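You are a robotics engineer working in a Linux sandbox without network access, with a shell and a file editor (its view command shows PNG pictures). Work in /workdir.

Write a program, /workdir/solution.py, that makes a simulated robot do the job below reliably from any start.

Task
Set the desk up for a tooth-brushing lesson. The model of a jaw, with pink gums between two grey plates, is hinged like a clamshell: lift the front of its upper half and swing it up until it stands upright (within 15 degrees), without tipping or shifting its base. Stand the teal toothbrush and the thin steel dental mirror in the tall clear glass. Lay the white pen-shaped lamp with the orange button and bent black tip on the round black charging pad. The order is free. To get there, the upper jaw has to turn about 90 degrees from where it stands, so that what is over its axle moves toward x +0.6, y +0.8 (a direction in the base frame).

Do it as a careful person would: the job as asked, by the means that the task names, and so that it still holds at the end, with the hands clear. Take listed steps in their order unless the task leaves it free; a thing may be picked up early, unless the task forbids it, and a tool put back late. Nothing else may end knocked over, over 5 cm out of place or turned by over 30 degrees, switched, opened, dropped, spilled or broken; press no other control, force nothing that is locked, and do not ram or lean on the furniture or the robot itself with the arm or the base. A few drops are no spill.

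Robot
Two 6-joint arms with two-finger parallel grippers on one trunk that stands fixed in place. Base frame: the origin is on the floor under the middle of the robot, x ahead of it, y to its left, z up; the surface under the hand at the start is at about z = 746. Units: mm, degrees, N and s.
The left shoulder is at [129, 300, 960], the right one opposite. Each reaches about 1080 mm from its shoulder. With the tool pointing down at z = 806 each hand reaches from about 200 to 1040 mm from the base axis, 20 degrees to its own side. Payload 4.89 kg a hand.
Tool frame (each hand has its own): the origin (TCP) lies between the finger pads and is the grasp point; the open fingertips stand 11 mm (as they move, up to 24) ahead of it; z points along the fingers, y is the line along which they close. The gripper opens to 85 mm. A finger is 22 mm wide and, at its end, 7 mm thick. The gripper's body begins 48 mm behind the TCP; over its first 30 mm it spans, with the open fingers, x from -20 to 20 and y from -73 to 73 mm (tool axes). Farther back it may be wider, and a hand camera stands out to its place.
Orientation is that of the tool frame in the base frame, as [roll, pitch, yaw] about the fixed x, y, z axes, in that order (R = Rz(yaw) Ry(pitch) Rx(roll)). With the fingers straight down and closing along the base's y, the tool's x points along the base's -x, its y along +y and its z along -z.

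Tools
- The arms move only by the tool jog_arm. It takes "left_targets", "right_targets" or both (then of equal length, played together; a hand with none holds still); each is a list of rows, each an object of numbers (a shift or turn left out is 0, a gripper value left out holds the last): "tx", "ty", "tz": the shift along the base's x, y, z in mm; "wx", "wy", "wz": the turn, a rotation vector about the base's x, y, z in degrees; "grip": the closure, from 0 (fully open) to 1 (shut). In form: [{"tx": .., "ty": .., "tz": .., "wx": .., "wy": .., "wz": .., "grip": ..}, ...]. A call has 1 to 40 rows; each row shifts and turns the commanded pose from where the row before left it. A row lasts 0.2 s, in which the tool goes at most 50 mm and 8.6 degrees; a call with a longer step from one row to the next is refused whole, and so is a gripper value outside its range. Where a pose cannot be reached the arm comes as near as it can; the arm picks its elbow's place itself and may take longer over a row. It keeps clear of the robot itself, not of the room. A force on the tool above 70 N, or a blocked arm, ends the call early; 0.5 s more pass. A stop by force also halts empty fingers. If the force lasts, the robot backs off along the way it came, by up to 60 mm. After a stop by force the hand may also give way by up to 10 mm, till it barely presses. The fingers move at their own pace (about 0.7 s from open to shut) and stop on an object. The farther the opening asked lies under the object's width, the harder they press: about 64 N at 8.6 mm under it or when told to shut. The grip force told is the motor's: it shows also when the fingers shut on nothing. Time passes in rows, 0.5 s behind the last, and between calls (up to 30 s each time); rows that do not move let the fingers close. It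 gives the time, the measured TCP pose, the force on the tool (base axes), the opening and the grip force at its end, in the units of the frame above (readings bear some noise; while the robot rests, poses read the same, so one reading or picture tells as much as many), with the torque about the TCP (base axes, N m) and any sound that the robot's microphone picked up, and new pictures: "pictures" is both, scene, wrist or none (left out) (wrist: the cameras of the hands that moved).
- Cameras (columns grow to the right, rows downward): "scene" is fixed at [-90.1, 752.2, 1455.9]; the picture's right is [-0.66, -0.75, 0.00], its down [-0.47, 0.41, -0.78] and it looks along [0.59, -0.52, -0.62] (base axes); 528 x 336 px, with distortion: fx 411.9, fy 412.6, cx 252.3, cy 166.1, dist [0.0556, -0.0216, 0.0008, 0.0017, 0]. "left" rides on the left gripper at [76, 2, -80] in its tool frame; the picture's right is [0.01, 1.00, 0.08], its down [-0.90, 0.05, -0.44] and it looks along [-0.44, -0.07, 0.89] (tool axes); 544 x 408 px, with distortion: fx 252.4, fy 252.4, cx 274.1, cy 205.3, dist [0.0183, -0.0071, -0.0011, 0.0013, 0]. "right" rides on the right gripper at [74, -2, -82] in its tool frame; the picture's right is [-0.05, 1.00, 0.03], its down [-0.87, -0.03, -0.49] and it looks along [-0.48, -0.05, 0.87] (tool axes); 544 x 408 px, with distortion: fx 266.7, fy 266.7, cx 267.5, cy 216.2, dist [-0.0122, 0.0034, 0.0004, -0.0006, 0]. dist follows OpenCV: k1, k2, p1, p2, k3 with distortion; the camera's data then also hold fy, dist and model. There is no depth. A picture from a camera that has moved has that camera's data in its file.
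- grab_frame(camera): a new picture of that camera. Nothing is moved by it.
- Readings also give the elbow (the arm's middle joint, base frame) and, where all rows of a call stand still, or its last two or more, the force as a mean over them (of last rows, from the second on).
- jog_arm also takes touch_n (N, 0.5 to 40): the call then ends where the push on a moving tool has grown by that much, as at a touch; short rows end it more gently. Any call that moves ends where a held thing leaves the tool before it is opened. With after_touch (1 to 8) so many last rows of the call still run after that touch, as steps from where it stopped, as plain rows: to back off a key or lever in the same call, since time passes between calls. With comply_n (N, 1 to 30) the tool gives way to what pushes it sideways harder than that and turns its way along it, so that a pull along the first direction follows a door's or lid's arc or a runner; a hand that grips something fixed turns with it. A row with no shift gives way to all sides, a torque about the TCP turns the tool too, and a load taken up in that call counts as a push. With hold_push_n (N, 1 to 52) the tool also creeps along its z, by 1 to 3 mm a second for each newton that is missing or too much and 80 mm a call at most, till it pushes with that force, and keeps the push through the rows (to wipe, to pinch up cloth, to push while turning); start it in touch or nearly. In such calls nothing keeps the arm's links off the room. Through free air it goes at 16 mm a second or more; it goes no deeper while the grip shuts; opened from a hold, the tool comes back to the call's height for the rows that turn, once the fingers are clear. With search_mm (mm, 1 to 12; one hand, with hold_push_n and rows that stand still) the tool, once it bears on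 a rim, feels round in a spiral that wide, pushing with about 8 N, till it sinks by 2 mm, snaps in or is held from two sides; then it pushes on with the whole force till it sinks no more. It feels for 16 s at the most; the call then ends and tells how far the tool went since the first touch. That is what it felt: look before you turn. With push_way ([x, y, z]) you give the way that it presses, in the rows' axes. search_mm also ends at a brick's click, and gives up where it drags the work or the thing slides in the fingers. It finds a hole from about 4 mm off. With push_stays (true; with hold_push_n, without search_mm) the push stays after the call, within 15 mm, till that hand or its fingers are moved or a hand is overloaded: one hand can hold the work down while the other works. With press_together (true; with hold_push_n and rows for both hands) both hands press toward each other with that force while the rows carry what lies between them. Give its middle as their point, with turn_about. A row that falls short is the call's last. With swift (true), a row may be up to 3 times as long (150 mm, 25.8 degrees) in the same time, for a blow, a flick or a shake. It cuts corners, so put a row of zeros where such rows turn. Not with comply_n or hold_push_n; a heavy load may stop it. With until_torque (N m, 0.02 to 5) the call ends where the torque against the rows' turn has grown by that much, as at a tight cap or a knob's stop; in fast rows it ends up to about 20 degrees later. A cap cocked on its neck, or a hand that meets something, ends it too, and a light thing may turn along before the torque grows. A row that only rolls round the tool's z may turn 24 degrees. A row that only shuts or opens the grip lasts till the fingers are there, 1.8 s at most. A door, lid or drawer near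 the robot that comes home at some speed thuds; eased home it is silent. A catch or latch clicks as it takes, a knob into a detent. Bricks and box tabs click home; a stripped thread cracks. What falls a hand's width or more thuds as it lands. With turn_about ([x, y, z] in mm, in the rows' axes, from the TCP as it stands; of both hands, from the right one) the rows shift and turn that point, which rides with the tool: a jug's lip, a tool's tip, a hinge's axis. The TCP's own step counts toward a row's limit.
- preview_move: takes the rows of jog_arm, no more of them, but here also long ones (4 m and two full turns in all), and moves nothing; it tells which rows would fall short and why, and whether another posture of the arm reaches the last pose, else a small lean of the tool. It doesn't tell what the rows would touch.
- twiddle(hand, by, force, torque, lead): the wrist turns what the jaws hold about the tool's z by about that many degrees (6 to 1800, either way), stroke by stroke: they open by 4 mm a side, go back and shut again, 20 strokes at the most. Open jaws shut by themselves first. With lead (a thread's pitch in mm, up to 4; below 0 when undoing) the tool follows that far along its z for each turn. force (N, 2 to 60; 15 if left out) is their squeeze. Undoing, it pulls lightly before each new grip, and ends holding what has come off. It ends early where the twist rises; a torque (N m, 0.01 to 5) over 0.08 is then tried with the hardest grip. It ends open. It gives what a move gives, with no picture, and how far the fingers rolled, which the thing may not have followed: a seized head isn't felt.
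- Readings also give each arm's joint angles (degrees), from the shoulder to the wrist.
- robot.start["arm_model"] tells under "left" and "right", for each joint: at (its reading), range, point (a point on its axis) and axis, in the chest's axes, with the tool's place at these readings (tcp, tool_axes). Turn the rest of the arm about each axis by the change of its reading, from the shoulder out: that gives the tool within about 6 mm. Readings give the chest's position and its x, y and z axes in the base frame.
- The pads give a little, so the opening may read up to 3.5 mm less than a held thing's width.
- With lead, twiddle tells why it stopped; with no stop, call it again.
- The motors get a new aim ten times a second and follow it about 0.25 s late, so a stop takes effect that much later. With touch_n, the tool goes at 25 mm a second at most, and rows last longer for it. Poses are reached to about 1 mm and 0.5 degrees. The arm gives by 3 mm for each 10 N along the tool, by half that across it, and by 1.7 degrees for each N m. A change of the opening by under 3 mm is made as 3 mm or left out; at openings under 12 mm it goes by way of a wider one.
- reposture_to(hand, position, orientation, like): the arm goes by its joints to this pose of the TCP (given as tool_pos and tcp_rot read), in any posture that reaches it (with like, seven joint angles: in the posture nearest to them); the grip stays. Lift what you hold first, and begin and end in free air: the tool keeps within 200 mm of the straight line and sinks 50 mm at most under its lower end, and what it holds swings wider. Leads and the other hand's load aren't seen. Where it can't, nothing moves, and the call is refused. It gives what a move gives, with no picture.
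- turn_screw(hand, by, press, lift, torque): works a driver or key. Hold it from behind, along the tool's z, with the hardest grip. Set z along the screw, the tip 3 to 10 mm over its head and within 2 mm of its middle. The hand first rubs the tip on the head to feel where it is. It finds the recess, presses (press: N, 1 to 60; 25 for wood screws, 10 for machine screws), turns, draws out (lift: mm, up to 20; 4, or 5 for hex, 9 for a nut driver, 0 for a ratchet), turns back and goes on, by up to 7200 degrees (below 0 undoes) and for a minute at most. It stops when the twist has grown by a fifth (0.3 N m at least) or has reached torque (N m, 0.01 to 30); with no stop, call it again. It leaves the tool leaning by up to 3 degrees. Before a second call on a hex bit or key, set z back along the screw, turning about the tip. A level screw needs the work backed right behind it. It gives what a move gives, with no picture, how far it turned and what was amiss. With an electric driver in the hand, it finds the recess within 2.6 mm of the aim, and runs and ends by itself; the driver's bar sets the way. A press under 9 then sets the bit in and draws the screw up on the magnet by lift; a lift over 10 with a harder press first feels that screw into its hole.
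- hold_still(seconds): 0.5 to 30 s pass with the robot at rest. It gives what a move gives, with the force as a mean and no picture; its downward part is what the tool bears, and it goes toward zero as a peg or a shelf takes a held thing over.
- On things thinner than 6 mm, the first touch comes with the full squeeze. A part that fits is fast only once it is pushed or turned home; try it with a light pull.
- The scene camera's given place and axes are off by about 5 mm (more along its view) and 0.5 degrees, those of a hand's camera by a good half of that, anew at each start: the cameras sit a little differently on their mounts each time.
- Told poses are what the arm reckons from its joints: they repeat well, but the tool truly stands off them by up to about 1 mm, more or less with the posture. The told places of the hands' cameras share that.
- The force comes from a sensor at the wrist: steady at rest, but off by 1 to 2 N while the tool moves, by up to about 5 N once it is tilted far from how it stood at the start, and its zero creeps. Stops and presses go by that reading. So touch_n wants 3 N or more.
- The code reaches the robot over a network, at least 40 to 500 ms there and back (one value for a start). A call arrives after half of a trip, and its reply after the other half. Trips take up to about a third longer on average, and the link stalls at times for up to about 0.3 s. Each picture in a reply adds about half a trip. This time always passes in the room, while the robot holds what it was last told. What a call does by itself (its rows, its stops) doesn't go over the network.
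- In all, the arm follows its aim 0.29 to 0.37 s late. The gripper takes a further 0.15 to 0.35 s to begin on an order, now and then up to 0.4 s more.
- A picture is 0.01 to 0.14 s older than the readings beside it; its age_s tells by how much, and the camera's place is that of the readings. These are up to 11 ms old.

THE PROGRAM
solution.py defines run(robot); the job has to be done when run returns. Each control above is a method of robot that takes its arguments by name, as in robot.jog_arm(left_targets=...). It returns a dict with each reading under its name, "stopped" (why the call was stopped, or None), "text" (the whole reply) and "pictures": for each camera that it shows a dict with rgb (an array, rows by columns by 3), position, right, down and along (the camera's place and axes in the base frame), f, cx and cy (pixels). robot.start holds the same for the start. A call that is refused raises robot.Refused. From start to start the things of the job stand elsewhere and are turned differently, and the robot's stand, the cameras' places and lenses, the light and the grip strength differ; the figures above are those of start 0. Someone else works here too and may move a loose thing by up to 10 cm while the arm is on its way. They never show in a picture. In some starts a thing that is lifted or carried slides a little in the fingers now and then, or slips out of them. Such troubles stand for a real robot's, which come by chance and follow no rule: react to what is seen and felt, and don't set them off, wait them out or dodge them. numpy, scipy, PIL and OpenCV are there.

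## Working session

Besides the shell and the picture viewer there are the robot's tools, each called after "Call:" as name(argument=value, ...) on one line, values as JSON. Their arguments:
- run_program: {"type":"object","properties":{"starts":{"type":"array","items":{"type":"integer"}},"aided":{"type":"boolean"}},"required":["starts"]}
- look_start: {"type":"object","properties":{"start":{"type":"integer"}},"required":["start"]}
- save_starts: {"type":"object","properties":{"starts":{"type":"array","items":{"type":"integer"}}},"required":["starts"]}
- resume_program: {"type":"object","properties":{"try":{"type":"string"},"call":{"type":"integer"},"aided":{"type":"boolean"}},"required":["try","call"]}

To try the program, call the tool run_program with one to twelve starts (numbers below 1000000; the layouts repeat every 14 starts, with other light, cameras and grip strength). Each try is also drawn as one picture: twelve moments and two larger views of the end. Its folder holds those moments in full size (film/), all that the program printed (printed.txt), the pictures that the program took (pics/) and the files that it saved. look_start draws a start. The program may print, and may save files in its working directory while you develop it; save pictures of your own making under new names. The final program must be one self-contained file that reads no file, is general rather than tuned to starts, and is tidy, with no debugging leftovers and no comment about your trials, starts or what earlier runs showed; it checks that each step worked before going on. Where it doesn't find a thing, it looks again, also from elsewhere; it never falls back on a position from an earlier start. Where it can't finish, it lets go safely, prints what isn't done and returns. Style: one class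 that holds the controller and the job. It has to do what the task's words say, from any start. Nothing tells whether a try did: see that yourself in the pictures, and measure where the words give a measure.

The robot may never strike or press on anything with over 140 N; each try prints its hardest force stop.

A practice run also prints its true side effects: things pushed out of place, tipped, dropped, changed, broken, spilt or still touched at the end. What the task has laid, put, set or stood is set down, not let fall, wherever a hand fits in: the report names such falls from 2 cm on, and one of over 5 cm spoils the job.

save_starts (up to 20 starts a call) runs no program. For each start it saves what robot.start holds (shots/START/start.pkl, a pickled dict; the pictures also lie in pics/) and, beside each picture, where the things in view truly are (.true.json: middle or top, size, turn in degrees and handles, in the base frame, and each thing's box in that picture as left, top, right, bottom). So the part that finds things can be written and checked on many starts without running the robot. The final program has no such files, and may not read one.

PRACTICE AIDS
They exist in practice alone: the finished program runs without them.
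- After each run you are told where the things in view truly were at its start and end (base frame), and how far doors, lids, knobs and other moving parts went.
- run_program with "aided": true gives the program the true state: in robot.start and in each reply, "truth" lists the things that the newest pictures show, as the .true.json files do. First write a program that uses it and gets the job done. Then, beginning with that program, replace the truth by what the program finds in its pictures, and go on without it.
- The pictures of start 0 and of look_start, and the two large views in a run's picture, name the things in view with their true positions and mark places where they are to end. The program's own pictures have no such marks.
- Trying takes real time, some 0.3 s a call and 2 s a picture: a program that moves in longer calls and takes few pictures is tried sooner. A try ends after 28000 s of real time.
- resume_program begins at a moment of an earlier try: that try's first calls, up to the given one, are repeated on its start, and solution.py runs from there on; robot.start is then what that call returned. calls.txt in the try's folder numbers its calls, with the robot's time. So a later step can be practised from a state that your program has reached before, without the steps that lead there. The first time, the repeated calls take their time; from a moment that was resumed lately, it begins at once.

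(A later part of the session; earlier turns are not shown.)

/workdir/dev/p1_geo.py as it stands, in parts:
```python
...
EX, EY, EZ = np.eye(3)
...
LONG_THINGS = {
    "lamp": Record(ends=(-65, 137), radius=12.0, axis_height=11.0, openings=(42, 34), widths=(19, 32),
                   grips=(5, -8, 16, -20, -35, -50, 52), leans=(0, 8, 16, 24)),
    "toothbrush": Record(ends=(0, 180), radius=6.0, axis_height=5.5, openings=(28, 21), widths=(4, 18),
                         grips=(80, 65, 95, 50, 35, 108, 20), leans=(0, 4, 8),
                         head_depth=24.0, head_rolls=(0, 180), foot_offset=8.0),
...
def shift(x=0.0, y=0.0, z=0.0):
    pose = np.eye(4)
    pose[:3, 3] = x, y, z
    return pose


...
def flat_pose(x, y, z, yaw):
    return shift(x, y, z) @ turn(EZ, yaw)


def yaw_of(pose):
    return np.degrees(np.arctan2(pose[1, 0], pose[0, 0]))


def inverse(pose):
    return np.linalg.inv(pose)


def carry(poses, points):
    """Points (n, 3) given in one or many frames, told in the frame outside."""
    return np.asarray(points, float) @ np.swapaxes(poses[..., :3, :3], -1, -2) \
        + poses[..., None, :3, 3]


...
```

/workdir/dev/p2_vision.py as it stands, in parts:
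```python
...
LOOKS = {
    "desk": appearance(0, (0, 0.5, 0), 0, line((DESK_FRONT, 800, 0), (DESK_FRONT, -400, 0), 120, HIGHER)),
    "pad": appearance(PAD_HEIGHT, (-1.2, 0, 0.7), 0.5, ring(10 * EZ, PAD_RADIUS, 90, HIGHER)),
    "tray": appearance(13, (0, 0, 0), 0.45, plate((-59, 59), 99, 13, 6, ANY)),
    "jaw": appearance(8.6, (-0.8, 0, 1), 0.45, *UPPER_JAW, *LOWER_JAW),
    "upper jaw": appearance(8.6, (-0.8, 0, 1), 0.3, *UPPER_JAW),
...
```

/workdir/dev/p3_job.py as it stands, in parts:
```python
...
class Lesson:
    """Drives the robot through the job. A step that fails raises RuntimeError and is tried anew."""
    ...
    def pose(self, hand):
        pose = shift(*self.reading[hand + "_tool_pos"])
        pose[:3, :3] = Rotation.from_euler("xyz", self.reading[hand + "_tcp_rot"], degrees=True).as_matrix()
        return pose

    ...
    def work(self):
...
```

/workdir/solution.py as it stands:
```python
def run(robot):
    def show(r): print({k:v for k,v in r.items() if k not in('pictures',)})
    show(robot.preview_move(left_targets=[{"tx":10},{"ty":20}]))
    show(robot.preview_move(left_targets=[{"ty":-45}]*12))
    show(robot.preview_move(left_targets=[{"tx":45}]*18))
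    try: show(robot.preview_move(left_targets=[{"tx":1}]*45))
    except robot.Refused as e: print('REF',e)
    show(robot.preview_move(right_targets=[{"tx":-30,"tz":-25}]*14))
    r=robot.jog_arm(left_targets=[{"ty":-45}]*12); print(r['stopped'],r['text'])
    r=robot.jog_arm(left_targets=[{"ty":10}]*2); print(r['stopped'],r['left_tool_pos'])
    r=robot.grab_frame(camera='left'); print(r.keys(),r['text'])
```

```bash
cd /workdir/dev; cat > tail_log.py <<'EOF'


# ================= development logging =================
import pickle, time, traceback, builtins, functools
np.set_printoptions(suppress=True,precision=1,linewidth=200)
_out=open('dev.txt','w')
def L(*a): builtins.print(*a,file=_out,flush=True)
def print(*a):
    L('!!',*a,'|',' < '.join(f'{f.name}' for f in traceback.extract_tb(__import__('sys').exc_info()[2])[::-1] if f.name!='w')); builtins.print(str(' '.join(map(str,a)))[:110])
NAMES={'lamp':'curing light','toothbrush':'toothbrush','mirror':'mouth mirror','glass':'tall glass','jaw':'upper jaw','tray':'instrument tray','pad':'charging pad_top'}
def _true(T,name):
    t=T[NAMES[name]]
    if name=='pad': return flat_pose(*t['top'][:2],t['top'][2]-11.5,t['yaw']+90)
    if name=='tray': return flat_pose(*t['centre'][:2],t['foot_top_z'][0],t['yaw'])
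    if name=='glass': return shift(*t['centre'][:2],t['centre'][2]-70)
    if name=='jaw': return flat_pose(*t['pivot'],np.degrees(np.arctan2(t['axis'][1],t['axis'][0]))-90)
    th=LONG_THINGS[name]
    return flat_pose(*t['centre'][:2],t['foot_top_z'][0]+th.axis_height,t['yaw'])@shift(-np.mean(th.ends),4 if name=='lamp' else 0)
def _err(T,name,pose):
    if NAMES[name] not in T: return pose[:3,3]
    m=shift(*LOOKS[name].middle); d=inverse(_true(T,name)@m)@pose@m; return np.r_[d[:3,3],0 if name=='glass' else yaw_of(d)]
class Spy:
    def __init__(s, robot):
        s.r=robot; s.start={k:v for k,v in robot.start.items() if k!='truth'}; s.Refused=robot.Refused; s.T={}; s.log=[]; s.last=robot.start; s.n=0; s.job=None; s.upd(robot.start); s.fits=[]
    def upd(s,r):
        s.fresh=[]
        for t in r.get('truth',[]) or []:
            k=t['name']+('_top' if 'top' in t else ''); s.T[k]=t; s.fresh.append(k)
    def grab_frame(s,camera):
        r=s.r.grab_frame(camera=camera); s.n+=1; s.upd(r); j=s.job
        tag='/'.join(f.name for f in traceback.extract_stack() if hasattr(Lesson,f.name) and f.name not in('work','attempt','snap','look'))
        s.log.append(dict(tag=tag,cam=camera,n=s.n,pic=r['pictures'][camera],T=dict(s.T),fresh=s.fresh,read={k:v for k,v in s.last.items() if k not in('pictures','truth','text','arm_model')},
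            loads={h:(l.name,l.pose.copy()) for h,l in j.loads.items() if l}, places={k:v.copy() for k,v in j.places.items()},cor=dict(j.corrections),desk=j.desk))
        return r
    def preview_move(s,**k):
        r=s.r.preview_move(**k); s.n+=1
        if 'every row is in reach' not in r['text']: L('   preview:',r['text'][:200])
        return r
    def jog_arm(s,**k):
        r=s.r.jog_arm(**k); s.n+=1; s.last=r
        h='left' if 'left_targets' in k else 'right'; rows=k[h+'_targets']; snd=[l for l in r['text'].split('\n') if 'sound' in l or 'heard' in l or 'out of reach' in l]
        if r['stopped'] or 0<rows[0].get('grip',0) or snd:
            L(f"   [{s.n}] t={r['time']} {h} ask={85*(1-rows[0].get('grip',np.nan)):.0f} w={r[h+'_grip_width']} gf={r[h+'_gripper_force']} pos={r[h+'_tool_pos']} F={r[h+'_contact_force']} {(r['stopped'] or '')[:130]}",snd or '')
        return r
    def __getattr__(s,a): return getattr(s.r,a)
def _wrap(name,after):
    f=getattr(Lesson,name)
    def w(s,*a,**k):
        s.robot.fits=[] if name!='locate' else s.robot.fits; r=None
        try: r=f(s,*a,**k); return r
        finally:
            try: L(f'[{s.robot.n}] t={s.robot.last["time"]} p{len(s.robot.log)-1}',name,*after(s,r,*a,**k))
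            except Exception as e: L('log error',name,repr(e))
    setattr(Lesson,name,w)
def _best(s,n=None): return [(k,round(max(v for a,v in s.robot.fits if a==k),2)) for k in dict(s.robot.fits)]
def _load(s,r,hand,*a,**k):
    l=s.loads[hand]; P=s.pose(hand); c=carry(l.pose,[np.mean(LONG_THINGS[l.name].ends)*EX])[0]; t=s.robot.T.get(NAMES[l.name])
    return l.name,hand,[round(v,2) for a,v in s.robot.fits],'axis',l.pose[:3,0]*57.3,'centre',c,'err',t and c-carry(inverse(P),[t['centre']])[0]
_wrap('survey',lambda s,r:[f'\n    {n} {_err(s.robot.T,n,p)}' for n,p in s.places.items()]+[_best(s),len(s.capsules),s.robot.support])
_wrap('inspect',lambda s,r,n,*a,**k:(n,bool(r),_best(s),n in s.places and _err(s.robot.T,n,s.places[n])))
_wrap('confirm',lambda s,r,n,v:(n,_best(s),r is not None and _err(s.robot.T,n,r)))
_wrap('measure_jaw',lambda s,r:(round(s.jaw_angle,1),s.robot.T.get('upper jaw',{}).get('now'),_best(s)))
_wrap('measure_load',_load)
_wrap('stands_in_glass',lambda s,r,n:(n,r,_best(s)))
for _n in('pick','hand_over','lower_into_glass','open_jaw','lay_lamp'): _wrap(_n,lambda s,r,*a,**k:('ended',r,'cpu',round(time.process_time())))
def run(robot):
    global fit, calibrate
    spy=Spy(robot); spy.job=Lesson(spy); f0,c0=fit,calibrate; spy.support=None
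    def fit(views,name,*a,**k):
        r=f0(views,name,*a,**k); spy.fits.append((name,float(r.score))); return r
    def calibrate(*a):
        r=c0(*a); spy.support=r.support; return r
    try: spy.job.work()
    except Exception: L(traceback.format_exc()); builtins.print('CRASH')
    finally:
        L('END t',spy.last['time'],'cpu',round(time.process_time()),'pics',len(spy.log)); pickle.dump(spy.log,open('log.pkl','wb'))
EOF
cat > build.sh <<'EOF'
#!/bin/sh
cd /workdir; cat dev/p1_geo.py dev/p2_vision.py dev/p3_job.py $1 > solution.py; python -m py_compile solution.py && wc -l solution.py
EOF
chmod +x build.sh; ./build.sh dev/tail_log.py; df -h /workdir | tail -1; head -12 ../runs/004_start1/calls.txt
```

```text
1361 solution.py
/dev/vda        252G  1.8G   80G   3% /
1 1.6 s jog_arm
2 1.8 s grab_frame
3 5.3 s jog_arm
4 5.4 s grab_frame
5 11.0 s jog_arm
6 11.1 s grab_frame
7 13.3 s jog_arm
8 13.4 s grab_frame
9 17.0 s jog_arm
10 20.3 s jog_arm
11 20.4 s grab_frame
12 26.0 s jog_arm
```

Call:
run_program(starts=[0,6,7,10,9], aided=true)

```text
start 0: the program ran to its end; ended at 568 s after 275 calls; force stops 0; side effects: none; picture: runs/006_start0/film.png
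truly, at the start (base frame, mm): upper jaw middle [460.0, 198.0, 793.0], turned to -0.0 degrees (shut 0.0, open 95.0); toothbrush middle [406.0, 385.0, 753.0], turned 156.0 degrees; tall glass middle [639.0, 174.0, 816.0], turned 39.0 degrees; mouth mirror middle [433.0, 570.0, 753.0], turned 96.0 degrees; curing light middle [611.0, 65.0, 757.0], turned -3.0 degrees; charging pad top [539.0, -119.0, 757.0], turned -84.0 degrees; curing light button middle [610.0, 69.0, 769.0], slid to -0.0 (shut 0.0, open 2.0); charging pad middle [539.0, -119.0, 751.0], turned -84.0 degrees; sterilising start button middle [730.0, 497.0, 853.0], slid to -0.0 (shut 0.0, open 2.0); cement capsule middle [585.0, 471.0, 753.0], turned 147.0 degrees; instrument tray middle [406.0, 581.0, 753.0], turned -162.0 degrees; cement capsule middle [524.0, 394.0, 753.0], turned 159.0 degrees; mixing time dial middle [693.0, 383.0, 815.0], turned to -50.0 degrees (shut -50.0, open 50.0); jaw model middle [466.0, 205.0, 771.0], turned -37.0 degrees; bath lid middle [568.0, -388.0, 941.0], turned -84.0 degrees; cement capsule middle [597.0, 366.0, 753.0], turned -168.0 degrees
truly, at the end (base frame, mm): upper jaw middle [492.0, 243.0, 842.0], turned to 88.7 degrees (shut 0.0, open 95.0); toothbrush middle [652.0, 168.0, 845.0], turned -30.0 degrees; tall glass middle [638.0, 175.0, 816.0], turned 39.0 degrees; mouth mirror middle [624.0, 185.0, 829.0], turned 133.0 degrees; curing light middle [543.0, -135.0, 768.0], turned -62.0 degrees; charging pad top [539.0, -119.0, 757.0], turned -84.0 degrees; bath lid middle [568.0, -388.0, 941.0], turned -84.0 degrees; jaw model middle [467.0, 209.0, 771.0], turned -37.0 degrees; cement capsule middle [569.0, 297.0, 753.0], turned -168.0 degrees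; cement capsule middle [524.0, 394.0, 753.0], turned 159.0 degrees; mixer start button middle [706.0, 289.0, 810.0], slid to -0.0 (shut 0.0, open 2.0); mixing time dial middle [693.0, 383.0, 815.0], turned to -50.0 degrees (shut -50.0, open 50.0); cement capsule middle [597.0, 366.0, 753.0], turned -168.0 degrees
truly, parts that move: upper jaw turns from 0 (shut) to 95 (open) degrees: -0 at the start, -0 to 88.7 on the way, 88.7 at the end; curing light button slides from 0 (shut) to 2 (open) mm: -0 at the start, -0 to -0 on the way, -0 at the end; sterilising start button slides from 0 (shut) to 2 (open) mm: -0 at the start, -0 to -0 on the way, -0 at the end; mixing time dial turns from -50 (shut) to 50 (open) degrees: -50 at the start, -50 to -50 on the way, -50 at the end; sterilising box drawer slides from 0 (shut) to 125 (open) mm: 0 at the start, 0 to 0 on the way, 0 at the end; mixer start button slides from 0 (shut) to 2 (open) mm: -0 at the start, -0 to -0 on the way, -0 at the end; capsule mixer hood turns from 0 (shut) to 85 (open) degrees: -0 at the start, -0 to -0 on the way, -0 at the end; wax heat dial turns from 0 (shut) to 120 (open) degrees: 0 at the start, 0 to 0 on the way, 0 at the end
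Setback: the jaw is open by only 70 degrees
Setback: the fingers missed the jaw's knob
Setback: the fingers missed the jaw's knob
Setback: the fingers missed the jaw's knob
Setback: the fingers missed the jaw's knob
Setback: the fingers missed the jaw's knob
Setback: the fingers missed the jaw's knob
Not done: opening the jaw

start 6: the program ran to its end; ended at 439 s after 222 calls; force stops 0; side effects: none; picture: runs/006_start6/film.png
truly, at the start (base frame, mm): upper jaw middle [450.0, 233.0, 807.0], turned to -0.0 degrees (shut 0.0, open 95.0); toothbrush middle [345.0, 325.0, 767.0], turned 91.0 degrees; tall glass middle [561.0, 73.0, 829.0], turned -130.0 degrees; mouth mirror middle [425.0, 600.0, 767.0], turned 110.0 degrees; curing light middle [445.0, 138.0, 770.0], turned 8.0 degrees; charging pad top [512.0, -108.0, 771.0], turned -85.0 degrees; microwave time dial middle [468.0, 863.0, 1076.0], turned to 0.0 degrees (shut 0.0, open 330.0); curing light button middle [443.0, 142.0, 783.0], slid to -0.0 (shut 0.0, open 2.0); microwave start button middle [479.0, 842.0, 968.0], slid to -0.0 (shut 0.0, open 2.0); sterilising start button middle [714.0, 505.0, 867.0], slid to -0.0 (shut 0.0, open 2.0); microwave stop button middle [475.0, 886.0, 968.0], slid to -0.0 (shut 0.0, open 2.0); jaw model middle [458.0, 234.0, 784.0], turned -87.0 degrees; charging pad middle [512.0, -108.0, 765.0], turned -85.0 degrees; mixing time dial middle [675.0, 391.0, 829.0], turned to -50.0 degrees (shut -50.0, open 50.0); cement capsule middle [492.0, 440.0, 766.0], turned -151.0 degrees; wax heat dial middle [726.0, 156.0, 786.0], turned to 0.0 degrees (shut 0.0, open 120.0)
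truly, at the end (base frame, mm): upper jaw middle [450.0, 233.0, 807.0], turned to -0.0 degrees (shut 0.0, open 95.0); toothbrush middle [554.0, 79.0, 858.0], turned 149.0 degrees; tall glass middle [561.0, 73.0, 829.0], turned -131.0 degrees; mouth mirror middle [572.0, 73.0, 841.0], turned -62.0 degrees; curing light middle [509.0, -125.0, 782.0], turned -81.0 degrees; charging pad top [512.0, -108.0, 771.0], turned -85.0 degrees; bath lid middle [535.0, -377.0, 955.0], turned -85.0 degrees; microwave time dial middle [468.0, 863.0, 1076.0], turned to 0.0 degrees (shut 0.0, open 330.0); microwave start button middle [479.0, 842.0, 968.0], slid to -0.0 (shut 0.0, open 2.0); ultrasonic bath middle [535.0, -377.0, 849.0], turned -85.0 degrees; ultrasonic bath timer knob middle [441.0, -418.0, 791.0], turned to 0.0 degrees (shut 0.0, open 270.0); curing light button middle [512.0, -124.0, 794.0], slid to -0.0 (shut 0.0, open 2.0); charging pad middle [512.0, -108.0, 765.0], turned -85.0 degrees
truly, parts that move: upper jaw turns from 0 (shut) to 95 (open) degrees: -0 at the start, -0 to -0 on the way, -0 at the end; microwave time dial turns from 0 (shut) to 330 (open) degrees: 0 at the start, 0 to 0 on the way, 0 at the end; curing light button slides from 0 (shut) to 2 (open) mm: -0 at the start, -0 to -0 on the way, -0 at the end; microwave start button slides from 0 (shut) to 2 (open) mm: -0 at the start, -0 to -0 on the way, -0 at the end; sterilising start button slides from 0 (shut) to 2 (open) mm: -0 at the start, -0 to -0 on the way, -0 at the end; microwave stop button slides from 0 (shut) to 2 (open) mm: -0 at the start, -0 to -0 on the way, -0 at the end; mixing time dial turns from -50 (shut) to 50 (open) degrees: -50 at the start, -50 to -50 on the way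, -50 at the end; wax heat dial turns from 0 (shut) to 120 (open) degrees: 0 at the start, 0 to 0 on the way, 0 at the end
Setback: there is no room or reach for the hand
Setback: there is no room or reach for the hand
Setback: there is no room or reach for the hand
Setback: there is no room or reach for the hand
Setback: there is no room or reach for the hand
Setback: there is no room or reach for the hand
Setback: there is no room or reach for the hand
Not done: opening the jaw

start 7: the program ran to its end; ended at 836 s after 403 calls; force stops 0; side effects: none; picture: runs/006_start7/film.png
truly, at the start (base frame, mm): upper jaw middle [470.0, 183.0, 791.0], turned to -0.0 degrees (shut 0.0, open 95.0); toothbrush middle [383.0, 275.0, 750.0], turned -94.0 degrees; tall glass middle [660.0, 13.0, 813.0], turned -130.0 degrees; mouth mirror middle [485.0, 574.0, 750.0], turned 85.0 degrees; curing light middle [577.0, 86.0, 754.0], turned -87.0 degrees; charging pad top [493.0, -156.0, 754.0], turned -92.0 degrees; sterilising start button middle [768.0, 428.0, 851.0], slid to -0.0 (shut 0.0, open 2.0); mixing time dial middle [715.0, 320.0, 813.0], turned to -50.0 degrees (shut -50.0, open 50.0); cement capsule middle [583.0, 420.0, 750.0], turned 156.0 degrees; microwave time dial middle [568.0, 813.0, 1059.0], turned to 0.0 degrees (shut 0.0, open 330.0); capsule mixer hood middle [803.0, 271.0, 857.0], turned to -0.0 degrees (shut 0.0, open 85.0); microwave start button middle [576.0, 791.0, 952.0], slid to -0.0 (shut 0.0, open 2.0); cement capsule middle [562.0, 318.0, 750.0], turned -144.0 degrees; cement capsule middle [647.0, 330.0, 750.0], turned -147.0 degrees; charging pad middle [493.0, -156.0, 749.0], turned -92.0 degrees; curing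 light button middle [581.0, 87.0, 767.0], slid to -0.0 (shut 0.0, open 2.0)
truly, at the end (base frame, mm): upper jaw middle [523.0, 164.0, 839.0], turned to 91.2 degrees (shut 0.0, open 95.0); toothbrush middle [676.0, 6.0, 842.0], turned -30.0 degrees; tall glass middle [662.0, 12.0, 813.0], turned -130.0 degrees; mouth mirror middle [654.0, 8.0, 824.0], turned -99.0 degrees; curing light middle [488.0, -172.0, 765.0], turned -87.0 degrees; charging pad top [493.0, -156.0, 754.0], turned -93.0 degrees; bath lid middle [483.0, -426.0, 938.0], turned -92.0 degrees; cement capsule middle [562.0, 318.0, 750.0], turned -144.0 degrees; cement capsule middle [583.0, 420.0, 750.0], turned 156.0 degrees; ultrasonic bath middle [483.0, -426.0, 833.0], turned -92.0 degrees; cement capsule middle [581.0, 267.0, 750.0], turned -140.0 degrees; mixing time dial middle [715.0, 320.0, 813.0], turned to -50.0 degrees (shut -50.0, open 50.0); jaw model middle [481.0, 178.0, 768.0], turned -109.0 degrees; instrument tray middle [467.0, 564.0, 750.0], turned -178.0 degrees; sterilising start button middle [768.0, 428.0, 851.0], slid to -0.0 (shut 0.0, open 2.0)
truly, parts that move: upper jaw turns from 0 (shut) to 95 (open) degrees: -0 at the start, -0 to 91.2 on the way, 91.2 at the end; sterilising start button slides from 0 (shut) to 2 (open) mm: -0 at the start, -0 to -0 on the way, -0 at the end; mixing time dial turns from -50 (shut) to 50 (open) degrees: -50 at the start, -50 to -50 on the way, -50 at the end; microwave time dial turns from 0 (shut) to 330 (open) degrees: 0 at the start, 0 to 0 on the way, 0 at the end; capsule mixer hood turns from 0 (shut) to 85 (open) degrees: -0 at the start, -0 to -0 on the way, -0 at the end; microwave start button slides from 0 (shut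) to 2 (open) mm: -0 at the start, -0 to -0 on the way, -0 at the end; curing light button slides from 0 (shut) to 2 (open) mm: -0 at the start, -0 to -0 on the way, -0 at the end; microwave stop button slides from 0 (shut) to 2 (open) mm: -0 at the start, -0 to -0 on the way, -0 at the end
Setback: the jaw is open by only 68 degrees
Setback: the fingers missed the jaw's knob
Setback: the fingers missed the jaw's knob
Setback: the fingers missed the jaw's knob
Setback: the fingers missed the jaw's knob
Setback: the fingers missed the jaw's knob
Setback: the fingers missed the jaw's knob
Not done: opening the jaw
Setback: the mirror is not to be seen in the glass
Setback: the mirror is not to be seen
Setback: the mirror is not to be seen

start 10: the program ran to its end; ended at 652 s after 315 calls; force stops 0; side effects: none; picture: runs/006_start10/film.png
truly, at the start (base frame, mm): upper jaw middle [479.0, 149.0, 790.0], turned to -0.0 degrees (shut 0.0, open 95.0); toothbrush middle [459.0, 280.0, 750.0], turned -52.0 degrees; tall glass middle [656.0, 90.0, 812.0], turned -85.0 degrees; mouth mirror middle [562.0, 492.0, 750.0], turned 58.0 degrees; curing light middle [453.0, -21.0, 753.0], turned -134.0 degrees; charging pad top [487.0, -194.0, 754.0], turned -97.0 degrees; curing light button middle [457.0, -23.0, 766.0], slid to -0.0 (shut 0.0, open 2.0); sterilising start button middle [804.0, 368.0, 850.0], slid to -0.0 (shut 0.0, open 2.0); charging pad middle [487.0, -194.0, 748.0], turned -97.0 degrees; mixing time dial middle [743.0, 264.0, 812.0], turned to -50.0 degrees (shut -50.0, open 50.0); jaw model middle [487.0, 145.0, 767.0], turned -122.0 degrees; cement capsule middle [616.0, 353.0, 749.0], turned -162.0 degrees; cement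 capsule middle [580.0, 277.0, 749.0], turned 164.0 degrees
truly, at the end (base frame, mm): upper jaw middle [524.0, 121.0, 839.0], turned to 89.0 degrees (shut 0.0, open 95.0); toothbrush middle [669.0, 83.0, 841.0], turned -31.0 degrees; tall glass middle [655.0, 91.0, 812.0], turned -85.0 degrees; mouth mirror middle [644.0, 100.0, 826.0], turned 110.0 degrees; curing light middle [471.0, -203.0, 765.0], turned -134.0 degrees; charging pad top [487.0, -195.0, 754.0], turned -97.0 degrees; bath lid middle [458.0, -463.0, 938.0], turned -97.0 degrees; ultrasonic bath middle [458.0, -463.0, 832.0], turned -97.0 degrees; curing light button middle [475.0, -205.0, 778.0], slid to -0.0 (shut 0.0, open 2.0); charging pad middle [487.0, -195.0, 748.0], turned -97.0 degrees; ultrasonic bath timer knob middle [358.0, -485.0, 774.0], turned to 0.0 degrees (shut 0.0, open 270.0)
truly, parts that move: upper jaw turns from 0 (shut) to 95 (open) degrees: -0 at the start, -0 to 89.1 on the way, 89 at the end; curing light button slides from 0 (shut) to 2 (open) mm: -0 at the start, -0 to -0 on the way, -0 at the end; sterilising start button slides from 0 (shut) to 2 (open) mm: -0 at the start, -0 to -0 on the way, -0 at the end; mixing time dial turns from -50 (shut) to 50 (open) degrees: -50 at the start, -50 to -50 on the way, -50 at the end; microwave start button slides from 0 (shut) to 2 (open) mm: -0 at the start, -0 to -0 on the way, -0 at the end; sterilising box drawer slides from 0 (shut) to 125 (open) mm: 0 at the start, 0 to 0 on the way, 0 at the end; mixer start button slides from 0 (shut) to 2 (open) mm: -0 at the start, -0 to -0 on the way, -0 at the end; capsule mixer hood turns from 0 (shut) to 85 (open) degrees: -0 at the start, -0 to -0 on the way, -0 at the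 end
Setback: the jaw is open by only 71 degrees
Setback: the fingers missed the jaw's knob
Setback: the fingers missed the jaw's knob
Setback: the fingers missed the jaw's knob
Setback: the fingers missed the jaw's knob
Setback: the fingers missed the jaw's knob

start 9: the program ran to its end; ended at 1055 s after 605 calls; force stops 0; side effects: none; picture: runs/006_start9/film.png
truly, at the start (base frame, mm): upper jaw middle [463.0, 179.0, 794.0], turned to -0.0 degrees (shut 0.0, open 95.0); toothbrush middle [455.0, 357.0, 754.0], turned 119.0 degrees; tall glass middle [603.0, 32.0, 816.0], turned 166.0 degrees; mouth mirror middle [442.0, 557.0, 754.0], turned 61.0 degrees; curing light middle [413.0, 70.0, 757.0], turned -10.0 degrees; charging pad top [500.0, -151.0, 758.0], turned -89.0 degrees; microwave time dial middle [522.0, 821.0, 1063.0], turned to 0.0 degrees (shut 0.0, open 330.0); microwave start button middle [532.0, 799.0, 955.0], slid to -0.0 (shut 0.0, open 2.0); curing light button middle [412.0, 74.0, 770.0], slid to -0.0 (shut 0.0, open 2.0); charging pad middle [500.0, -151.0, 752.0], turned -89.0 degrees; instrument tray middle [427.0, 557.0, 753.0], turned 164.0 degrees; bath lid middle [505.0, -421.0, 942.0], turned -89.0 degrees; cement capsule middle [574.0, 389.0, 753.0], turned -171.0 degrees; cement capsule middle [534.0, 335.0, 753.0], turned 153.0 degrees; microwave stop button middle [531.0, 843.0, 955.0], slid to -0.0 (shut 0.0, open 2.0); sterilising start button middle [744.0, 446.0, 854.0], slid to -0.0 (shut 0.0, open 2.0)
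truly, at the end (base frame, mm): upper jaw middle [511.0, 212.0, 842.0], turned to 87.9 degrees (shut 0.0, open 95.0); toothbrush middle [591.0, 44.0, 845.0], turned 151.0 degrees; tall glass middle [603.0, 33.0, 816.0], turned 167.0 degrees; mouth mirror middle [612.0, 30.0, 828.0], turned -90.0 degrees; curing light middle [518.0, -157.0, 769.0], turned -9.0 degrees; charging pad top [500.0, -151.0, 758.0], turned -89.0 degrees; bath lid middle [505.0, -421.0, 942.0], turned -89.0 degrees; ultrasonic bath middle [505.0, -421.0, 836.0], turned -89.0 degrees; curing light button middle [517.0, -152.0, 781.0], slid to -0.0 (shut 0.0, open 2.0); ultrasonic bath timer knob middle [409.0, -456.0, 778.0], turned to 0.0 degrees (shut 0.0, open 270.0); charging pad middle [500.0, -151.0, 752.0], turned -89.0 degrees
truly, parts that move: upper jaw turns from 0 (shut) to 95 (open) degrees: -0 at the start, -0 to 87.9 on the way, 87.9 at the end; microwave time dial turns from 0 (shut) to 330 (open) degrees: 0 at the start, 0 to 0 on the way, 0 at the end; microwave start button slides from 0 (shut) to 2 (open) mm: -0 at the start, -0 to -0 on the way, -0 at the end; curing light button slides from 0 (shut) to 2 (open) mm: -0 at the start, -0 to -0 on the way, -0 at the end; microwave stop button slides from 0 (shut) to 2 (open) mm: -0 at the start, -0 to -0 on the way, -0 at the end; sterilising start button slides from 0 (shut) to 2 (open) mm: -0 at the start, -0 to -0 on the way, -0 at the end; mixing time dial turns from -50 (shut) to 50 (open) degrees: -50 at the start, -50 to -50 on the way, -50 at the end; sterilising box drawer slides from 0 (shut) to 125 (open) mm: 0 at the start, 0 to 0 on the way, 0 at the end
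Setback: the jaw is open by only 67 degrees
Setback: the fingers missed the jaw's knob
Setback: the fingers missed the jaw's knob
Setback: the fingers missed the jaw's knob
Setback: the fingers missed the jaw's knob
Setback: the fingers missed the jaw's knob
Setback: the fingers missed the jaw's knob
Not done: opening the jaw
Setback: the mirror is not to be seen in the glass
Setback: there is no room or reach for the hand
Setback: the mirror is not to be seen
Setback: the mirror is not to be seen
Setback: the mirror is not to be seen
Setback: the mirror is not to be seen
Setback: there is no room or reach for the hand
Not done: standing the mirror in the glass
```

```bash
cd /workdir; cut -c1-230 runs/006_start0/dev.txt | awk 'NR<48 || NR>78'
```

```text
[25] t=37.1 p8 survey 
    pad [-0.7  2.4  0.  -0.3] 
    tray [  -0.3    1.    -0.5 -179.5] 
    glass [-0.6  0.1 -0.5  0. ] 
    jaw [-0.6  0.2 -0.8  0.3] 
    lamp [ 0.1  0.  -1.   0.5] 
    toothbrush [ 0.4 -0.  -0.4  0.4] 
    mirror [-1.6  2.4  2.  -0.4] [('pad', 0.9), ('desk', 0.59), ('tray', 0.61), ('glass', 0.65), ('jaw', 0.76), ('lamp', 0.8), ('toothbrush', 0.73), ('mirror', 0.46)] 4 1593
[31] t=69.9 p10 inspect lamp True [('lamp', 0.86)] [-1.  -0.1 -0.3  0.6]
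[34] t=75.8 p11 confirm lamp [('lamp', 0.88)] [-0.5  0.2  2.2  0.5]
   [35] t=78.5 right ask=42 w=42.5 gf=0.0 pos=[578.3, 70.1, 814.6] F=[-0.2, 0.4, 0.7]  
   [38] t=85.5 right ask=nan w=42.5 gf=0.1 pos=[579.8, 70.3, 768.1] F=[0.1, -0.1, 1.0] stopped in row 9 (right hand): the force on the tool changed by as much as was asked; the commanded pose now lies on the row's lin 
   [39] t=87.5 right ask=0 w=24.1 gf=63.9 pos=[579.7, 70.6, 769.8] F=[-2.8, -1.2, 6.1]  
[40] t=89.7 p11 pick ended right cpu 27
   [44] t=99.4 right ask=nan w=24.1 gf=63.9 pos=[532.0, -105.7, 781.0] F=[-0.2, 0.1, 0.8] stopped in row 6 (right hand): the force on the tool changed by as much as was asked; the commanded pose now lies on the row's lin 
   [45] t=101.3 right ask=40 w=40.0 gf=0.1 pos=[532.0, -105.7, 781.0] F=[-0.3, -0.2, 0.7]  
[53] t=115.8 p13 inspect lamp True [('lamp', 0.84)] [-0.4 -0.5  0.  -0.5]
[53] t=115.8 p13 lay_lamp ended None cpu 28
[59] t=125.9 p15 inspect jaw True [('jaw', 0.72)] [-0.2  0.4 -0.   0.8]
[59] t=125.9 p15 measure_jaw 0.0 -0.0 [('jaw', 0.72), ('upper jaw', 0.7)]
[64] t=138.2 p16 confirm jaw [('jaw', 0.68)] [-3.2  0.4 -0.   0.1]
   [65] t=140.8 left ask=36 w=36.6 gf=0.1 pos=[421.5, 147.5, 866.8] F=[-1.9, -0.2, 1.3]  
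   [68] t=147.3 left ask=13 w=20.7 gf=44.4 pos=[439.9, 172.0, 829.9] F=[-2.7, -0.8, 1.9]  
   [70] t=157.9 left ask=36 w=36.3 gf=0.1 pos=[513.4, 270.3, 876.2] F=[2.0, -0.1, -2.2]  
[78] t=173.6 p18 inspect jaw True [('lower jaw', 0.88)] [0.6 0.8 0.7 0.2]
[78] t=173.6 p18 measure_jaw 69.6 87.3 [('lower jaw', 0.88), ('upper jaw', 0.26)]
[78] t=173.6 p18 open_jaw ended None cpu 33
!! Setback: the jaw is open by only 70 degrees | open_jaw < attempt
[84] t=183.2 p20 inspect jaw True [('lower jaw', 0.89)] [0.7 0.8 1.2 0.1]
[84] t=183.2 p20 measure_jaw 69.6 87.3 [('lower jaw', 0.89), ('upper jaw', 0.24)]
   [87] t=190.0 left ask=36 w=35.9 gf=0.0 pos=[488.5, 239.3, 932.8] F=[-0.5, -0.1, 0.1]  
   [88] t=192.4 left ask=nan w=35.9 gf=0.6 pos=[491.3, 242.1, 906.4] F=[0.3, 0.1, 1.6] stopped in row 8 (left hand): the force on the tool changed by as much as was asked; the commanded pose now lies on the row's line 
   [89] t=193.8 left ask=36 w=35.9 gf=0.1 pos=[491.2, 241.9, 906.4] F=[-0.5, 0.0, 0.8]  
[91] t=197.9 p20 open_jaw ended None cpu 35
!! Setback: the fingers missed the jaw's knob | open_jaw < attempt
[97] t=204.9 p22 inspect jaw True [('lower jaw', 0.87)] [0.8 0.5 0.9 0.3]
[97] t=204.9 p22 measure_jaw 69.6 87.5 [('lower jaw', 0.87), ('upper jaw', 0.28)]
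   [100] t=211.3 left ask=36 w=36.6 gf=0.1 pos=[486.0, 234.0, 932.1] F=[-0.5, -0.3, 0.6]  
   [101] t=213.7 left ask=nan w=36.6 gf=0.1 pos=[489.2, 239.2, 905.7] F=[-0.5, 0.2, 1.4] stopped in row 8 (left hand): the force on the tool changed by as much as was asked; the commanded pose now lies on the row's line 
   [102] t=215.1 left ask=36 w=36.6 gf=0.0 pos=[489.1, 239.1, 905.7] F=[-0.6, 0.0, 0.9]  
[104] t=219.1 p22 open_jaw ended None cpu 36
!! Setback: the fingers missed the jaw's knob | open_jaw < attempt
[110] t=226.3 p24 inspect jaw True [('lower jaw', 0.88)] [0.3 0.7 0.9 0.1]
[110] t=226.3 p24 measure_jaw 70.2 87.8 [('lower jaw', 0.88), ('upper jaw', 0.25)]
   [113] t=233.2 left ask=36 w=36.3 gf=0.1 pos=[497.5, 249.8, 932.8] F=[0.7, -0.2, 0.2]  
   [114] t=235.6 left ask=nan w=36.3 gf=0.0 pos=[495.3, 247.3, 907.1] F=[0.3, 0.3, 1.2] stopped in row 8 (left hand): the force on the tool changed by as much as was asked; the commanded pose now lies on the row's line 
   [115] t=237.0 left ask=36 w=36.3 gf=0.1 pos=[495.3, 247.2, 907.2] F=[0.2, 0.3, 0.6]  
   [178] t=358.3 right ask=38 w=38.1 gf=0.0 pos=[411.3, 336.7, 932.5] F=[0.4, -1.3, -0.6]  
   [183] t=368.7 right ask=0 w=5.2 gf=60.2 pos=[483.9, 389.4, 926.1] F=[-1.0, -1.2, 1.0]  
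   [184] t=370.5 left ask=38 w=38.1 gf=0.0 pos=[450.9, 462.2, 876.7] F=[-0.9, 1.4, -0.5]  
[186] t=375.4 p35 hand_over ended right cpu 47
[192] t=384.5 p37 measure_load mirror right [0.54, 0.52] axis [  0.    3.8 -57.2] centre [-0.7 -4.1 80.7] err [ 0.5 -0.9  7.7]
[192] t=384.5 p37 confirm glass [('glass', 0.69)] [-0.5 -0.7 -0.8  0. ]
   [201] t=408.0 right ask=nan w=5.5 gf=60.0 pos=[619.4, 182.2, 910.1] F=[0.0, 0.3, 1.2] stopped in row 14 (right hand): the force on the tool changed by as much as was asked; the commanded pose now lies on the row's li 
   [202] t=409.9 right ask=15 w=14.8 gf=0.0 pos=[619.4, 182.2, 910.1] F=[0.0, -0.2, 0.6]  
[204] t=415.1 p37 lower_into_glass ended None cpu 48
[210] t=429.9 p39 inspect glass True [('glass', 0.64)] [-0.3 -0.1 -0.   0. ]
[213] t=439.4 p40 stands_in_glass mirror True [('glass', 0.64), ('held mirror', 0.23)]
[219] t=448.5 p42 inspect toothbrush True [('toothbrush', 0.88)] [ 0.8 -0.  -0.8  0.6]
[222] t=454.2 p43 confirm toothbrush [('toothbrush', 0.83)] [ 0.8  0.3 -0.   0.3]
   [223] t=457.2 left ask=28 w=28.5 gf=0.1 pos=[414.9, 380.9, 814.4] F=[0.4, 0.8, 0.1]  
   [226] t=463.9 left ask=nan w=28.5 gf=0.0 pos=[414.9, 380.9, 769.1] F=[0.2, 0.3, 0.2] stopped in row 7 (left hand): the force on the tool changed by as much as was asked; the commanded pose now lies on the row's line 
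   [227] t=466.8 left ask=0 w=11.8 gf=63.2 pos=[414.5, 380.7, 769.9] F=[1.0, 0.1, 0.2]  
[228] t=469.0 p43 pick ended left cpu 53
[235] t=485.1 p45 measure_load toothbrush left [0.5, 0.51] axis [-57.3   0.1   0.1] centre [-6.5  0.1 17.4] err [3.3 0.3 0.8]
   [236] t=488.5 right ask=38 w=37.7 gf=0.0 pos=[409.0, 341.0, 904.7] F=[-0.1, -2.0, -1.3]  
   [241] t=498.9 right ask=0 w=11.8 gf=64.1 pos=[463.4, 379.8, 938.7] F=[-1.1, -1.6, -0.4]  
   [242] t=500.9 left ask=38 w=38.5 gf=0.2 pos=[462.6, 460.6, 882.8] F=[0.4, 0.7, -1.3]  
[244] t=505.9 p45 hand_over ended right cpu 54
[250] t=516.7 p47 measure_load toothbrush right [0.73, 0.6] axis [  0.6  -0.9 -57.3] centre [-1.5  0.4 88.6] err [-2.2  0.3  1.9]
[250] t=516.7 p47 confirm glass [('glass', 0.55)] [-0.6 -0.5 -0.6  0. ]
   [259] t=539.9 right ask=nan w=11.8 gf=63.4 pos=[656.0, 162.8, 931.2] F=[-0.3, 0.2, 0.2] stopped in row 16 (right hand): the force on the tool changed by as much as was asked; the commanded pose now lies on the row's li 
   [260] t=541.7 right ask=21 w=20.4 gf=0.1 pos=[656.0, 162.8, 931.2] F=[-0.2, 0.4, 0.1]  
[262] t=546.7 p47 lower_into_glass ended None cpu 55
[270] t=558.3 p49 inspect glass True [('glass', 0.58)] [-0.4 -0.6 -0.2  0. ]
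[273] t=562.4 p50 stands_in_glass toothbrush True [('glass', 0.58), ('held toothbrush', 0.34)]
END t 567.5 cpu 59 pics 51
```

```bash
cd /workdir; for s in 6 7 9 10; do echo "== $s"; grep -v '^   \[' runs/006_start$s/dev.txt | grep -v -e ended -e 'inspect jaw' -e knob -e measure_jaw | head -36 | cut -c1-170; done
```

```text
== 6
[25] t=32.8 p8 survey 
    pad [-0.9  2.3 -0.1 -0.5] 
    tray [-0.6  2.4  0.3  0. ] 
    glass [ 0.2 -0.5  0.4  0. ] 
    jaw [-0.2 -0.3 -0.2 -0.1] 
    lamp [-0.7 -0.5 -0.7  0.3] 
    toothbrush [ 0.2 -0.4  0.3 -0.1] 
    mirror [-1.4  1.9  1.9 -0. ] [('pad', 0.88), ('desk', 0.49), ('tray', 0.5), ('glass', 0.52), ('jaw', 0.77), ('lamp', 0.72), ('toothbrush', 0.63), ('mirror', 0.39)] 4 
[31] t=63.7 p10 inspect lamp True [('lamp', 0.88)] [-0.5 -0.1  1.   0.2]
[34] t=69.3 p11 confirm lamp [('lamp', 0.81)] [-0.4 -0.1  3.1  0.1]
[53] t=103.4 p13 inspect lamp True [('lamp', 0.87)] [-0.4 -0.4 -0.5  0.1]
!! Setback: there is no room or reach for the hand | approach < open_jaw < attempt
!! Setback: there is no room or reach for the hand | approach < open_jaw < attempt
!! Setback: there is no room or reach for the hand | approach < open_jaw < attempt
!! Setback: there is no room or reach for the hand | approach < open_jaw < attempt
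!! Setback: there is no room or reach for the hand | approach < open_jaw < attempt
!! Setback: there is no room or reach for the hand | approach < open_jaw < attempt
!! Setback: there is no room or reach for the hand | approach < open_jaw < attempt
!! Not done: opening the jaw | 
[103] t=197.6 p29 inspect mirror True [('mirror', 0.61)] [-2.1  0.7  0.3  0.3]
[106] t=206.9 p30 confirm mirror [('mirror', 0.6)] [-1.5  0.8  5.4 -0.4]
[118] t=231.4 p32 measure_load mirror left [0.52, 0.46] axis [57.3  0.   1.7] centre [16.5 -1.  19.2] err [-1.4 -0.5  0.4]
[134] t=269.3 p34 measure_load mirror right [0.63, 0.58] axis [  0.2   0.2 -57.3] centre [-1.1 -1.2 82.8] err [-1.   0.3  0.6]
[134] t=269.3 p34 confirm glass [('glass', 0.83)] [-0.2 -0.5  0.4  0. ]
[154] t=307.0 p36 inspect glass True [('glass', 0.73)] [-0.3 -0.   0.4  0. ]
[157] t=310.4 p37 stands_in_glass mirror True [('glass', 0.73), ('held mirror', 0.28)]
[165] t=321.9 p39 inspect toothbrush True [('toothbrush', 0.85)] [0.1 0.1 0.1 0.1]
[168] t=327.1 p40 confirm toothbrush [('toothbrush', 0.82)] [ 1.1 -0.3 -0.8  0.2]
[181] t=352.9 p42 measure_load toothbrush left [0.59, 0.61] axis [-57.3   0.1   0.4] centre [-10.2  -0.7  18. ] err [ 0.1 -0.8  1.3]
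[196] t=383.7 p44 measure_load toothbrush right [0.68, 0.57] axis [ -0.1  -0.4 -57.3] centre [-1.6  0.9 92.5] err [-2.4  1.2  1.4]
[196] t=383.7 p44 confirm glass [('glass', 0.53)] [-0.6 -0.6  0.1  0. ]
[217] t=430.5 p46 inspect glass True [('glass', 0.63)] [-0.3 -0.6  0.1  0. ]
[220] t=434.1 p47 stands_in_glass toothbrush True [('glass', 0.63), ('held toothbrush', 0.31)]
END t 439.1 cpu 62 pics 48
== 7
[27] t=39.8 p8 survey 
    pad [-1.7  1.9  0.3 -0.6] 
    tray [-1.   1.8 -1.1  0.5] 
    glass [ 0.  -0.8  0.1  0. ] 
    jaw [-0.1  0.3 -0.2 -0.6] 
    lamp [ 0.5 -1.5  2.1 -0.1] 
    toothbrush [-0.5 -0.3  0.6 -0.4] 
    mirror [-0.6  1.6  0.4  0.1] [('pad', 0.89), ('desk', 0.44), ('tray', 0.57), ('glass', 0.52), ('jaw', 0.81), ('lamp', 0.84), ('toothbrush', 0.8), ('mirror', 0.42)] 4 
[33] t=74.9 p10 inspect lamp True [('lamp', 0.93)] [-0.2 -0.3  0.4 -0.2]
[36] t=80.9 p11 confirm lamp [('lamp', 0.85)] [ 0.3 -0.3  3.6 -0.2]
[55] t=117.5 p13 inspect lamp True [('lamp', 0.89)] [-0.4 -0.4  0.8 -0.3]
[64] t=136.2 p16 confirm jaw [('jaw', 0.73)] [-1.9  0.6  0.6  0.2]
!! Setback: the jaw is open by only 68 degrees | open_jaw < attempt
!! Not done: opening the jaw | 
[162] t=342.8 p32 inspect mirror True [('mirror', 0.57)] [-1.3  0.1  0.3  0.2]
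[165] t=347.8 p33 confirm mirror [('mirror', 0.61)] [-1.2 -0.6  0.7  0.1]
[178] t=380.9 p35 measure_load mirror left [0.52, 0.47] axis [57.3 -0.1  0.2] centre [15.7  1.  20.9] err [-2.7  1.4 -0.5]
[193] t=412.7 p37 measure_load mirror right [0.66, 0.57] axis [ -0.   -0.9 -57.3] centre [-0.2  2.3 80.8] err [-0.1  0.4  0.9]
[193] t=412.7 p37 confirm glass [('glass', 0.73)] [-0.2 -0.4  1.   0. ]
[213] t=453.3 p39 inspect glass True [('glass', 0.74)] [-0.2 -0.5 -0.   0. ]
[216] t=457.0 p40 stands_in_glass mirror False [('glass', 0.74), ('held mirror', 0.19)]
!! Setback: the mirror is not to be seen in the glass | stand < <lambda> < attempt
[224] t=473.5 p42 inspect glass True [('glass', 0.73)] [-0.5 -0.1  0.9  0. ]
[227] t=477.5 p43 stands_in_glass mirror False [('glass', 0.73), ('held mirror', 0.2)]
[261] t=549.5 p53 inspect mirror False [('mirror', 0.38)] False
[273] t=574.4 p57 inspect mirror False [('mirror', 0.35)] False
!! Setback: the mirror is not to be seen | locate < pick < stand < <lambda> < attempt
[279] t=584.9 p59 inspect glass True [('glass', 0.72)] [-0.7 -0.2  0.9  0. ]
[282] t=588.8 p60 stands_in_glass mirror False [('glass', 0.72), ('held mirror', 0.2)]
[316] t=655.4 p70 inspect mirror False [('mirror', 0.35)] False
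[330] t=685.3 p74 inspect mirror False [('mirror', 0.45)] False
!! Setback: the mirror is not to be seen | locate < pick < stand < <lambda> < attempt
[336] t=694.9 p76 inspect glass True [('glass', 0.77)] [-0.6 -0.2  0.3  0. ]
[339] t=698.4 p77 stands_in_glass mirror True [('glass', 0.77), ('held mirror', 0.21)]
[347] t=716.3 p79 inspect toothbrush True [('toothbrush', 0.85)] [-0.1  0.2  0.3 -0.6]
[350] t=722.1 p80 confirm toothbrush [('toothbrush', 0.83)] [ 1.1  0.5 -0.6 -0.7]
== 9
[27] t=34.0 p8 survey 
    pad [-0.   1.2 -0.3 -0.3] 
    tray [-0.8 -0.3 -0.9  0.4] 
    glass [ 1.  -1.3  0.5  0. ] 
    jaw [-0.3 -0.6  0.2  0.4] 
    lamp [-0.6 -1.3 -0.7  0.1] 
    toothbrush [-0.4 -0.1 -0.4  0.7] 
    mirror [-2.8  1.2  0.9 -0.6] [('pad', 0.89), ('desk', 0.64), ('tray', 0.58), ('glass', 0.64), ('jaw', 0.79), ('lamp', 0.8), ('toothbrush', 0.71), ('mirror', 0.43)] 4 
[33] t=62.5 p10 inspect lamp True [('lamp', 0.9)] [-0.5 -1.   1.4  0.4]
[36] t=67.5 p11 confirm lamp [('lamp', 0.89)] [ 0.  -1.1  3.3  0.3]
[55] t=104.2 p13 inspect lamp True [('lamp', 0.84)] [-0.7 -0.2  1.6 -0.4]
[64] t=117.5 p16 confirm jaw [('jaw', 0.63)] [-1.3  0.5  0.5  0.4]
!! Setback: the jaw is open by only 67 degrees | open_jaw < attempt
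!! Not done: opening the jaw | 
[164] t=305.0 p32 inspect mirror True [('mirror', 0.63)] [-2.4  0.6  0.2 -0.2]
[167] t=310.0 p33 confirm mirror [('mirror', 0.56)] [-2.1  0.1  2.7 -0.5]
[179] t=338.2 p35 measure_load mirror left [0.48, 0.52] axis [57.3  0.  -0.4] centre [18.  -0.3 21.1] err [ 0.3 -0.   0.4]
[194] t=365.9 p37 measure_load mirror right [0.63, 0.56] axis [ -0.1  -1.  -57.3] centre [-0.9  1.7 83.1] err [0.3 0.3 0.9]
[194] t=365.9 p37 confirm glass [('glass', 0.81)] [ 0.  -1.   0.2  0. ]
[214] t=403.9 p39 inspect glass True [('glass', 0.71)] [-0.3 -0.6  1.4  0. ]
[217] t=407.3 p40 stands_in_glass mirror False [('glass', 0.71), ('held mirror', 0.16)]
!! Setback: the mirror is not to be seen in the glass | stand < <lambda> < attempt
[223] t=415.4 p42 inspect glass True [('glass', 0.72)] [-0.3 -0.6  1.2  0. ]
[226] t=424.4 p43 stands_in_glass mirror False [('glass', 0.72), ('held mirror', 0.18)]
[252] t=465.3 p51 inspect mirror True [('mirror', 0.48)] [-229.2  -92.3   -5.8  -78.7]
!! Setback: there is no room or reach for the hand | approach < pick < stand < <lambda> < attempt
[258] t=479.3 p53 inspect glass True [('glass', 0.7)] [-0.5 -1.   0.9  0. ]
[261] t=487.4 p54 stands_in_glass mirror False [('glass', 0.7), ('held mirror', 0.15)]
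[275] t=505.7 p58 inspect mirror False [('mirror', 0.37)] [-229.2  -92.3   -5.8  -78.7]
[309] t=558.7 p68 inspect mirror False [('mirror', 0.41)] False
[321] t=574.5 p72 inspect mirror False [('mirror', 0.49)] False
!! Setback: the mirror is not to be seen | locate < pick < stand < <lambda> < attempt
[327] t=587.9 p74 inspect glass True [('glass', 0.69)] [-0.7 -0.2  0.9  0. ]
[330] t=591.2 p75 stands_in_glass mirror False [('glass', 0.69), ('held mirror', 0.17)]
[366] t=661.0 p85 inspect mirror False [('mirror', 0.36)] False
[378] t=674.1 p89 inspect mirror False [('mirror', 0.42)] False
== 10
[27] t=39.5 p8 survey 
    pad [-0.7  1.2 -0.2  0.4] 
    tray [  -0.8    0.8   -1.7 -179.5] 
    glass [-0.1  0.1  1.   0. ] 
    jaw [-0.2 -0.1  0.3  0. ] 
    lamp [0.3 0.6 0.9 0.3] 
    toothbrush [ 0.  -1.   0.5 -0.1] 
    mirror [-0.6  0.7  1.7  0.5] [('pad', 0.9), ('desk', 0.55), ('tray', 0.64), ('glass', 0.59), ('jaw', 0.79), ('lamp', 0.77), ('toothbrush', 0.84), ('mirror', 0.43)] 4 
[33] t=75.0 p10 inspect lamp True [('lamp', 0.9)] [-0.9 -0.4  1.   0.1]
[36] t=86.0 p11 confirm lamp [('lamp', 0.84)] [ 0.3 -0.3  0.6  0.3]
[55] t=126.5 p13 inspect lamp True [('lamp', 0.84)] [-0.8  0.   0.1  0.3]
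   preview: right hand would fall short: row 23 (row 23: the arm would meet the other arm; short by 17.0 mm and 0.0 degrees; no clear posture reaches the last pose from h
   preview: right hand would fall short: row 20, 21 (row 20: the arm would meet the other arm; short by 3.0 mm and 7.0 degrees; no clear posture reaches the last pose fro
   preview: right hand would fall short: row 20, 21 (row 20: the arm would meet the other arm; short by 3.0 mm and 7.0 degrees; no clear posture reaches the last pose fro
   preview: right hand would fall short: row 26, 27 (row 26: the arm would meet the other arm; short by 24.0 mm and 0.0 degrees; no clear posture reaches the last pose fr
   preview: right hand would fall short: row 25, 26, 27 (row 25: the arm would meet the other arm; short by 32.0 mm and 0.0 degrees; no clear posture reaches the last pos
   preview: right hand would fall short: row 20, 21 (row 20: the arm would meet the other arm; short by 3.0 mm and 7.0 degrees; no clear posture reaches the last pose fro
   preview: right hand would fall short: row 20, 21 (row 20: the arm would meet the other arm; short by 3.0 mm and 7.0 degrees; no clear posture reaches the last pose fro
   preview: right hand would fall short: row 25 (row 25: the arm would meet the other arm; short by 21.0 mm and 0.0 degrees; no clear posture reaches the last pose from h
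   preview: right hand would fall short: row 25 (row 25: the arm would meet the other arm; short by 14.0 mm and 0.0 degrees; no clear posture reaches the last pose from h
   preview: right hand would fall short: row 26 (row 26: the arm would meet the other arm; short by 14.0 mm and 0.0 degrees; no clear posture reaches the last pose from h
   preview: right hand would fall short: row 26 (row 26: the arm would meet the other arm; short by 9.0 mm and 2.0 degrees; no clear posture reaches the last pose from he
   preview: right hand would fall short: row 26 (row 26: the arm would meet the other arm; short by 7.0 mm and 2.0 degrees; no clear posture reaches the last pose from he
   preview: right hand would fall short: row 26 (row 26: the arm would meet the other arm; short by 6.0 mm and 3.0 degrees; no clear posture reaches the last pose from he
   preview: right hand would fall short: row 26 (row 26: the arm would meet the other arm; short by 5.0 mm and 3.0 degrees; no clear posture reaches the last pose from he
   preview: right hand would fall short: row 26 (row 26: the arm would meet the other arm; short by 3.0 mm and 3.0 degrees; no clear posture reaches the last pose from he
   preview: right hand would fall short: row 26 (row 26: the arm would meet the other arm; short by 2.0 mm and 4.0 degrees; no clear posture reaches the last pose from he
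   preview: right hand would fall short: row 26 (row 26: the arm would meet the other arm; short by 0.0 mm and 4.0 degrees; no clear posture reaches the last pose from he
   preview: right hand would fall short: row 20, 21 (row 20: the arm would meet the other arm; short by 3.0 mm and 7.0 degrees; no clear posture reaches the last pose fro
   preview: right hand would fall short: row 26 (row 26: the arm would meet the other arm; short by 10.0 mm and 3.0 degrees; no clear posture reaches the last pose from h
   preview: right hand would fall short: row 26 (row 26: the arm would meet the other arm; short by 9.0 mm and 3.0 degrees; no clear posture reaches the last pose from he
   preview: right hand would fall short: row 26 (row 26: the arm would meet the other arm; short by 8.0 mm and 3.0 degrees; no clear posture reaches the last pose from he
   preview: right hand would fall short: row 26 (row 26: the arm would meet the other arm; short by 9.0 mm and 4.0 degrees; no clear posture reaches the last pose from he
   preview: right hand would fall short: row 26 (row 26: the arm would meet the other arm; short by 8.0 mm and 4.0 degrees; no clear posture reaches the last pose from he
   preview: right hand would fall short: row 26 (row 26: the arm would meet the other arm; short by 8.0 mm and 5.0 degrees; no clear posture reaches the last pose from he
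   preview: right hand would fall short: row 26 (row 26: the arm would meet the other arm; short by 9.0 mm and 6.0 degrees; no clear posture reaches the last pose from he
```

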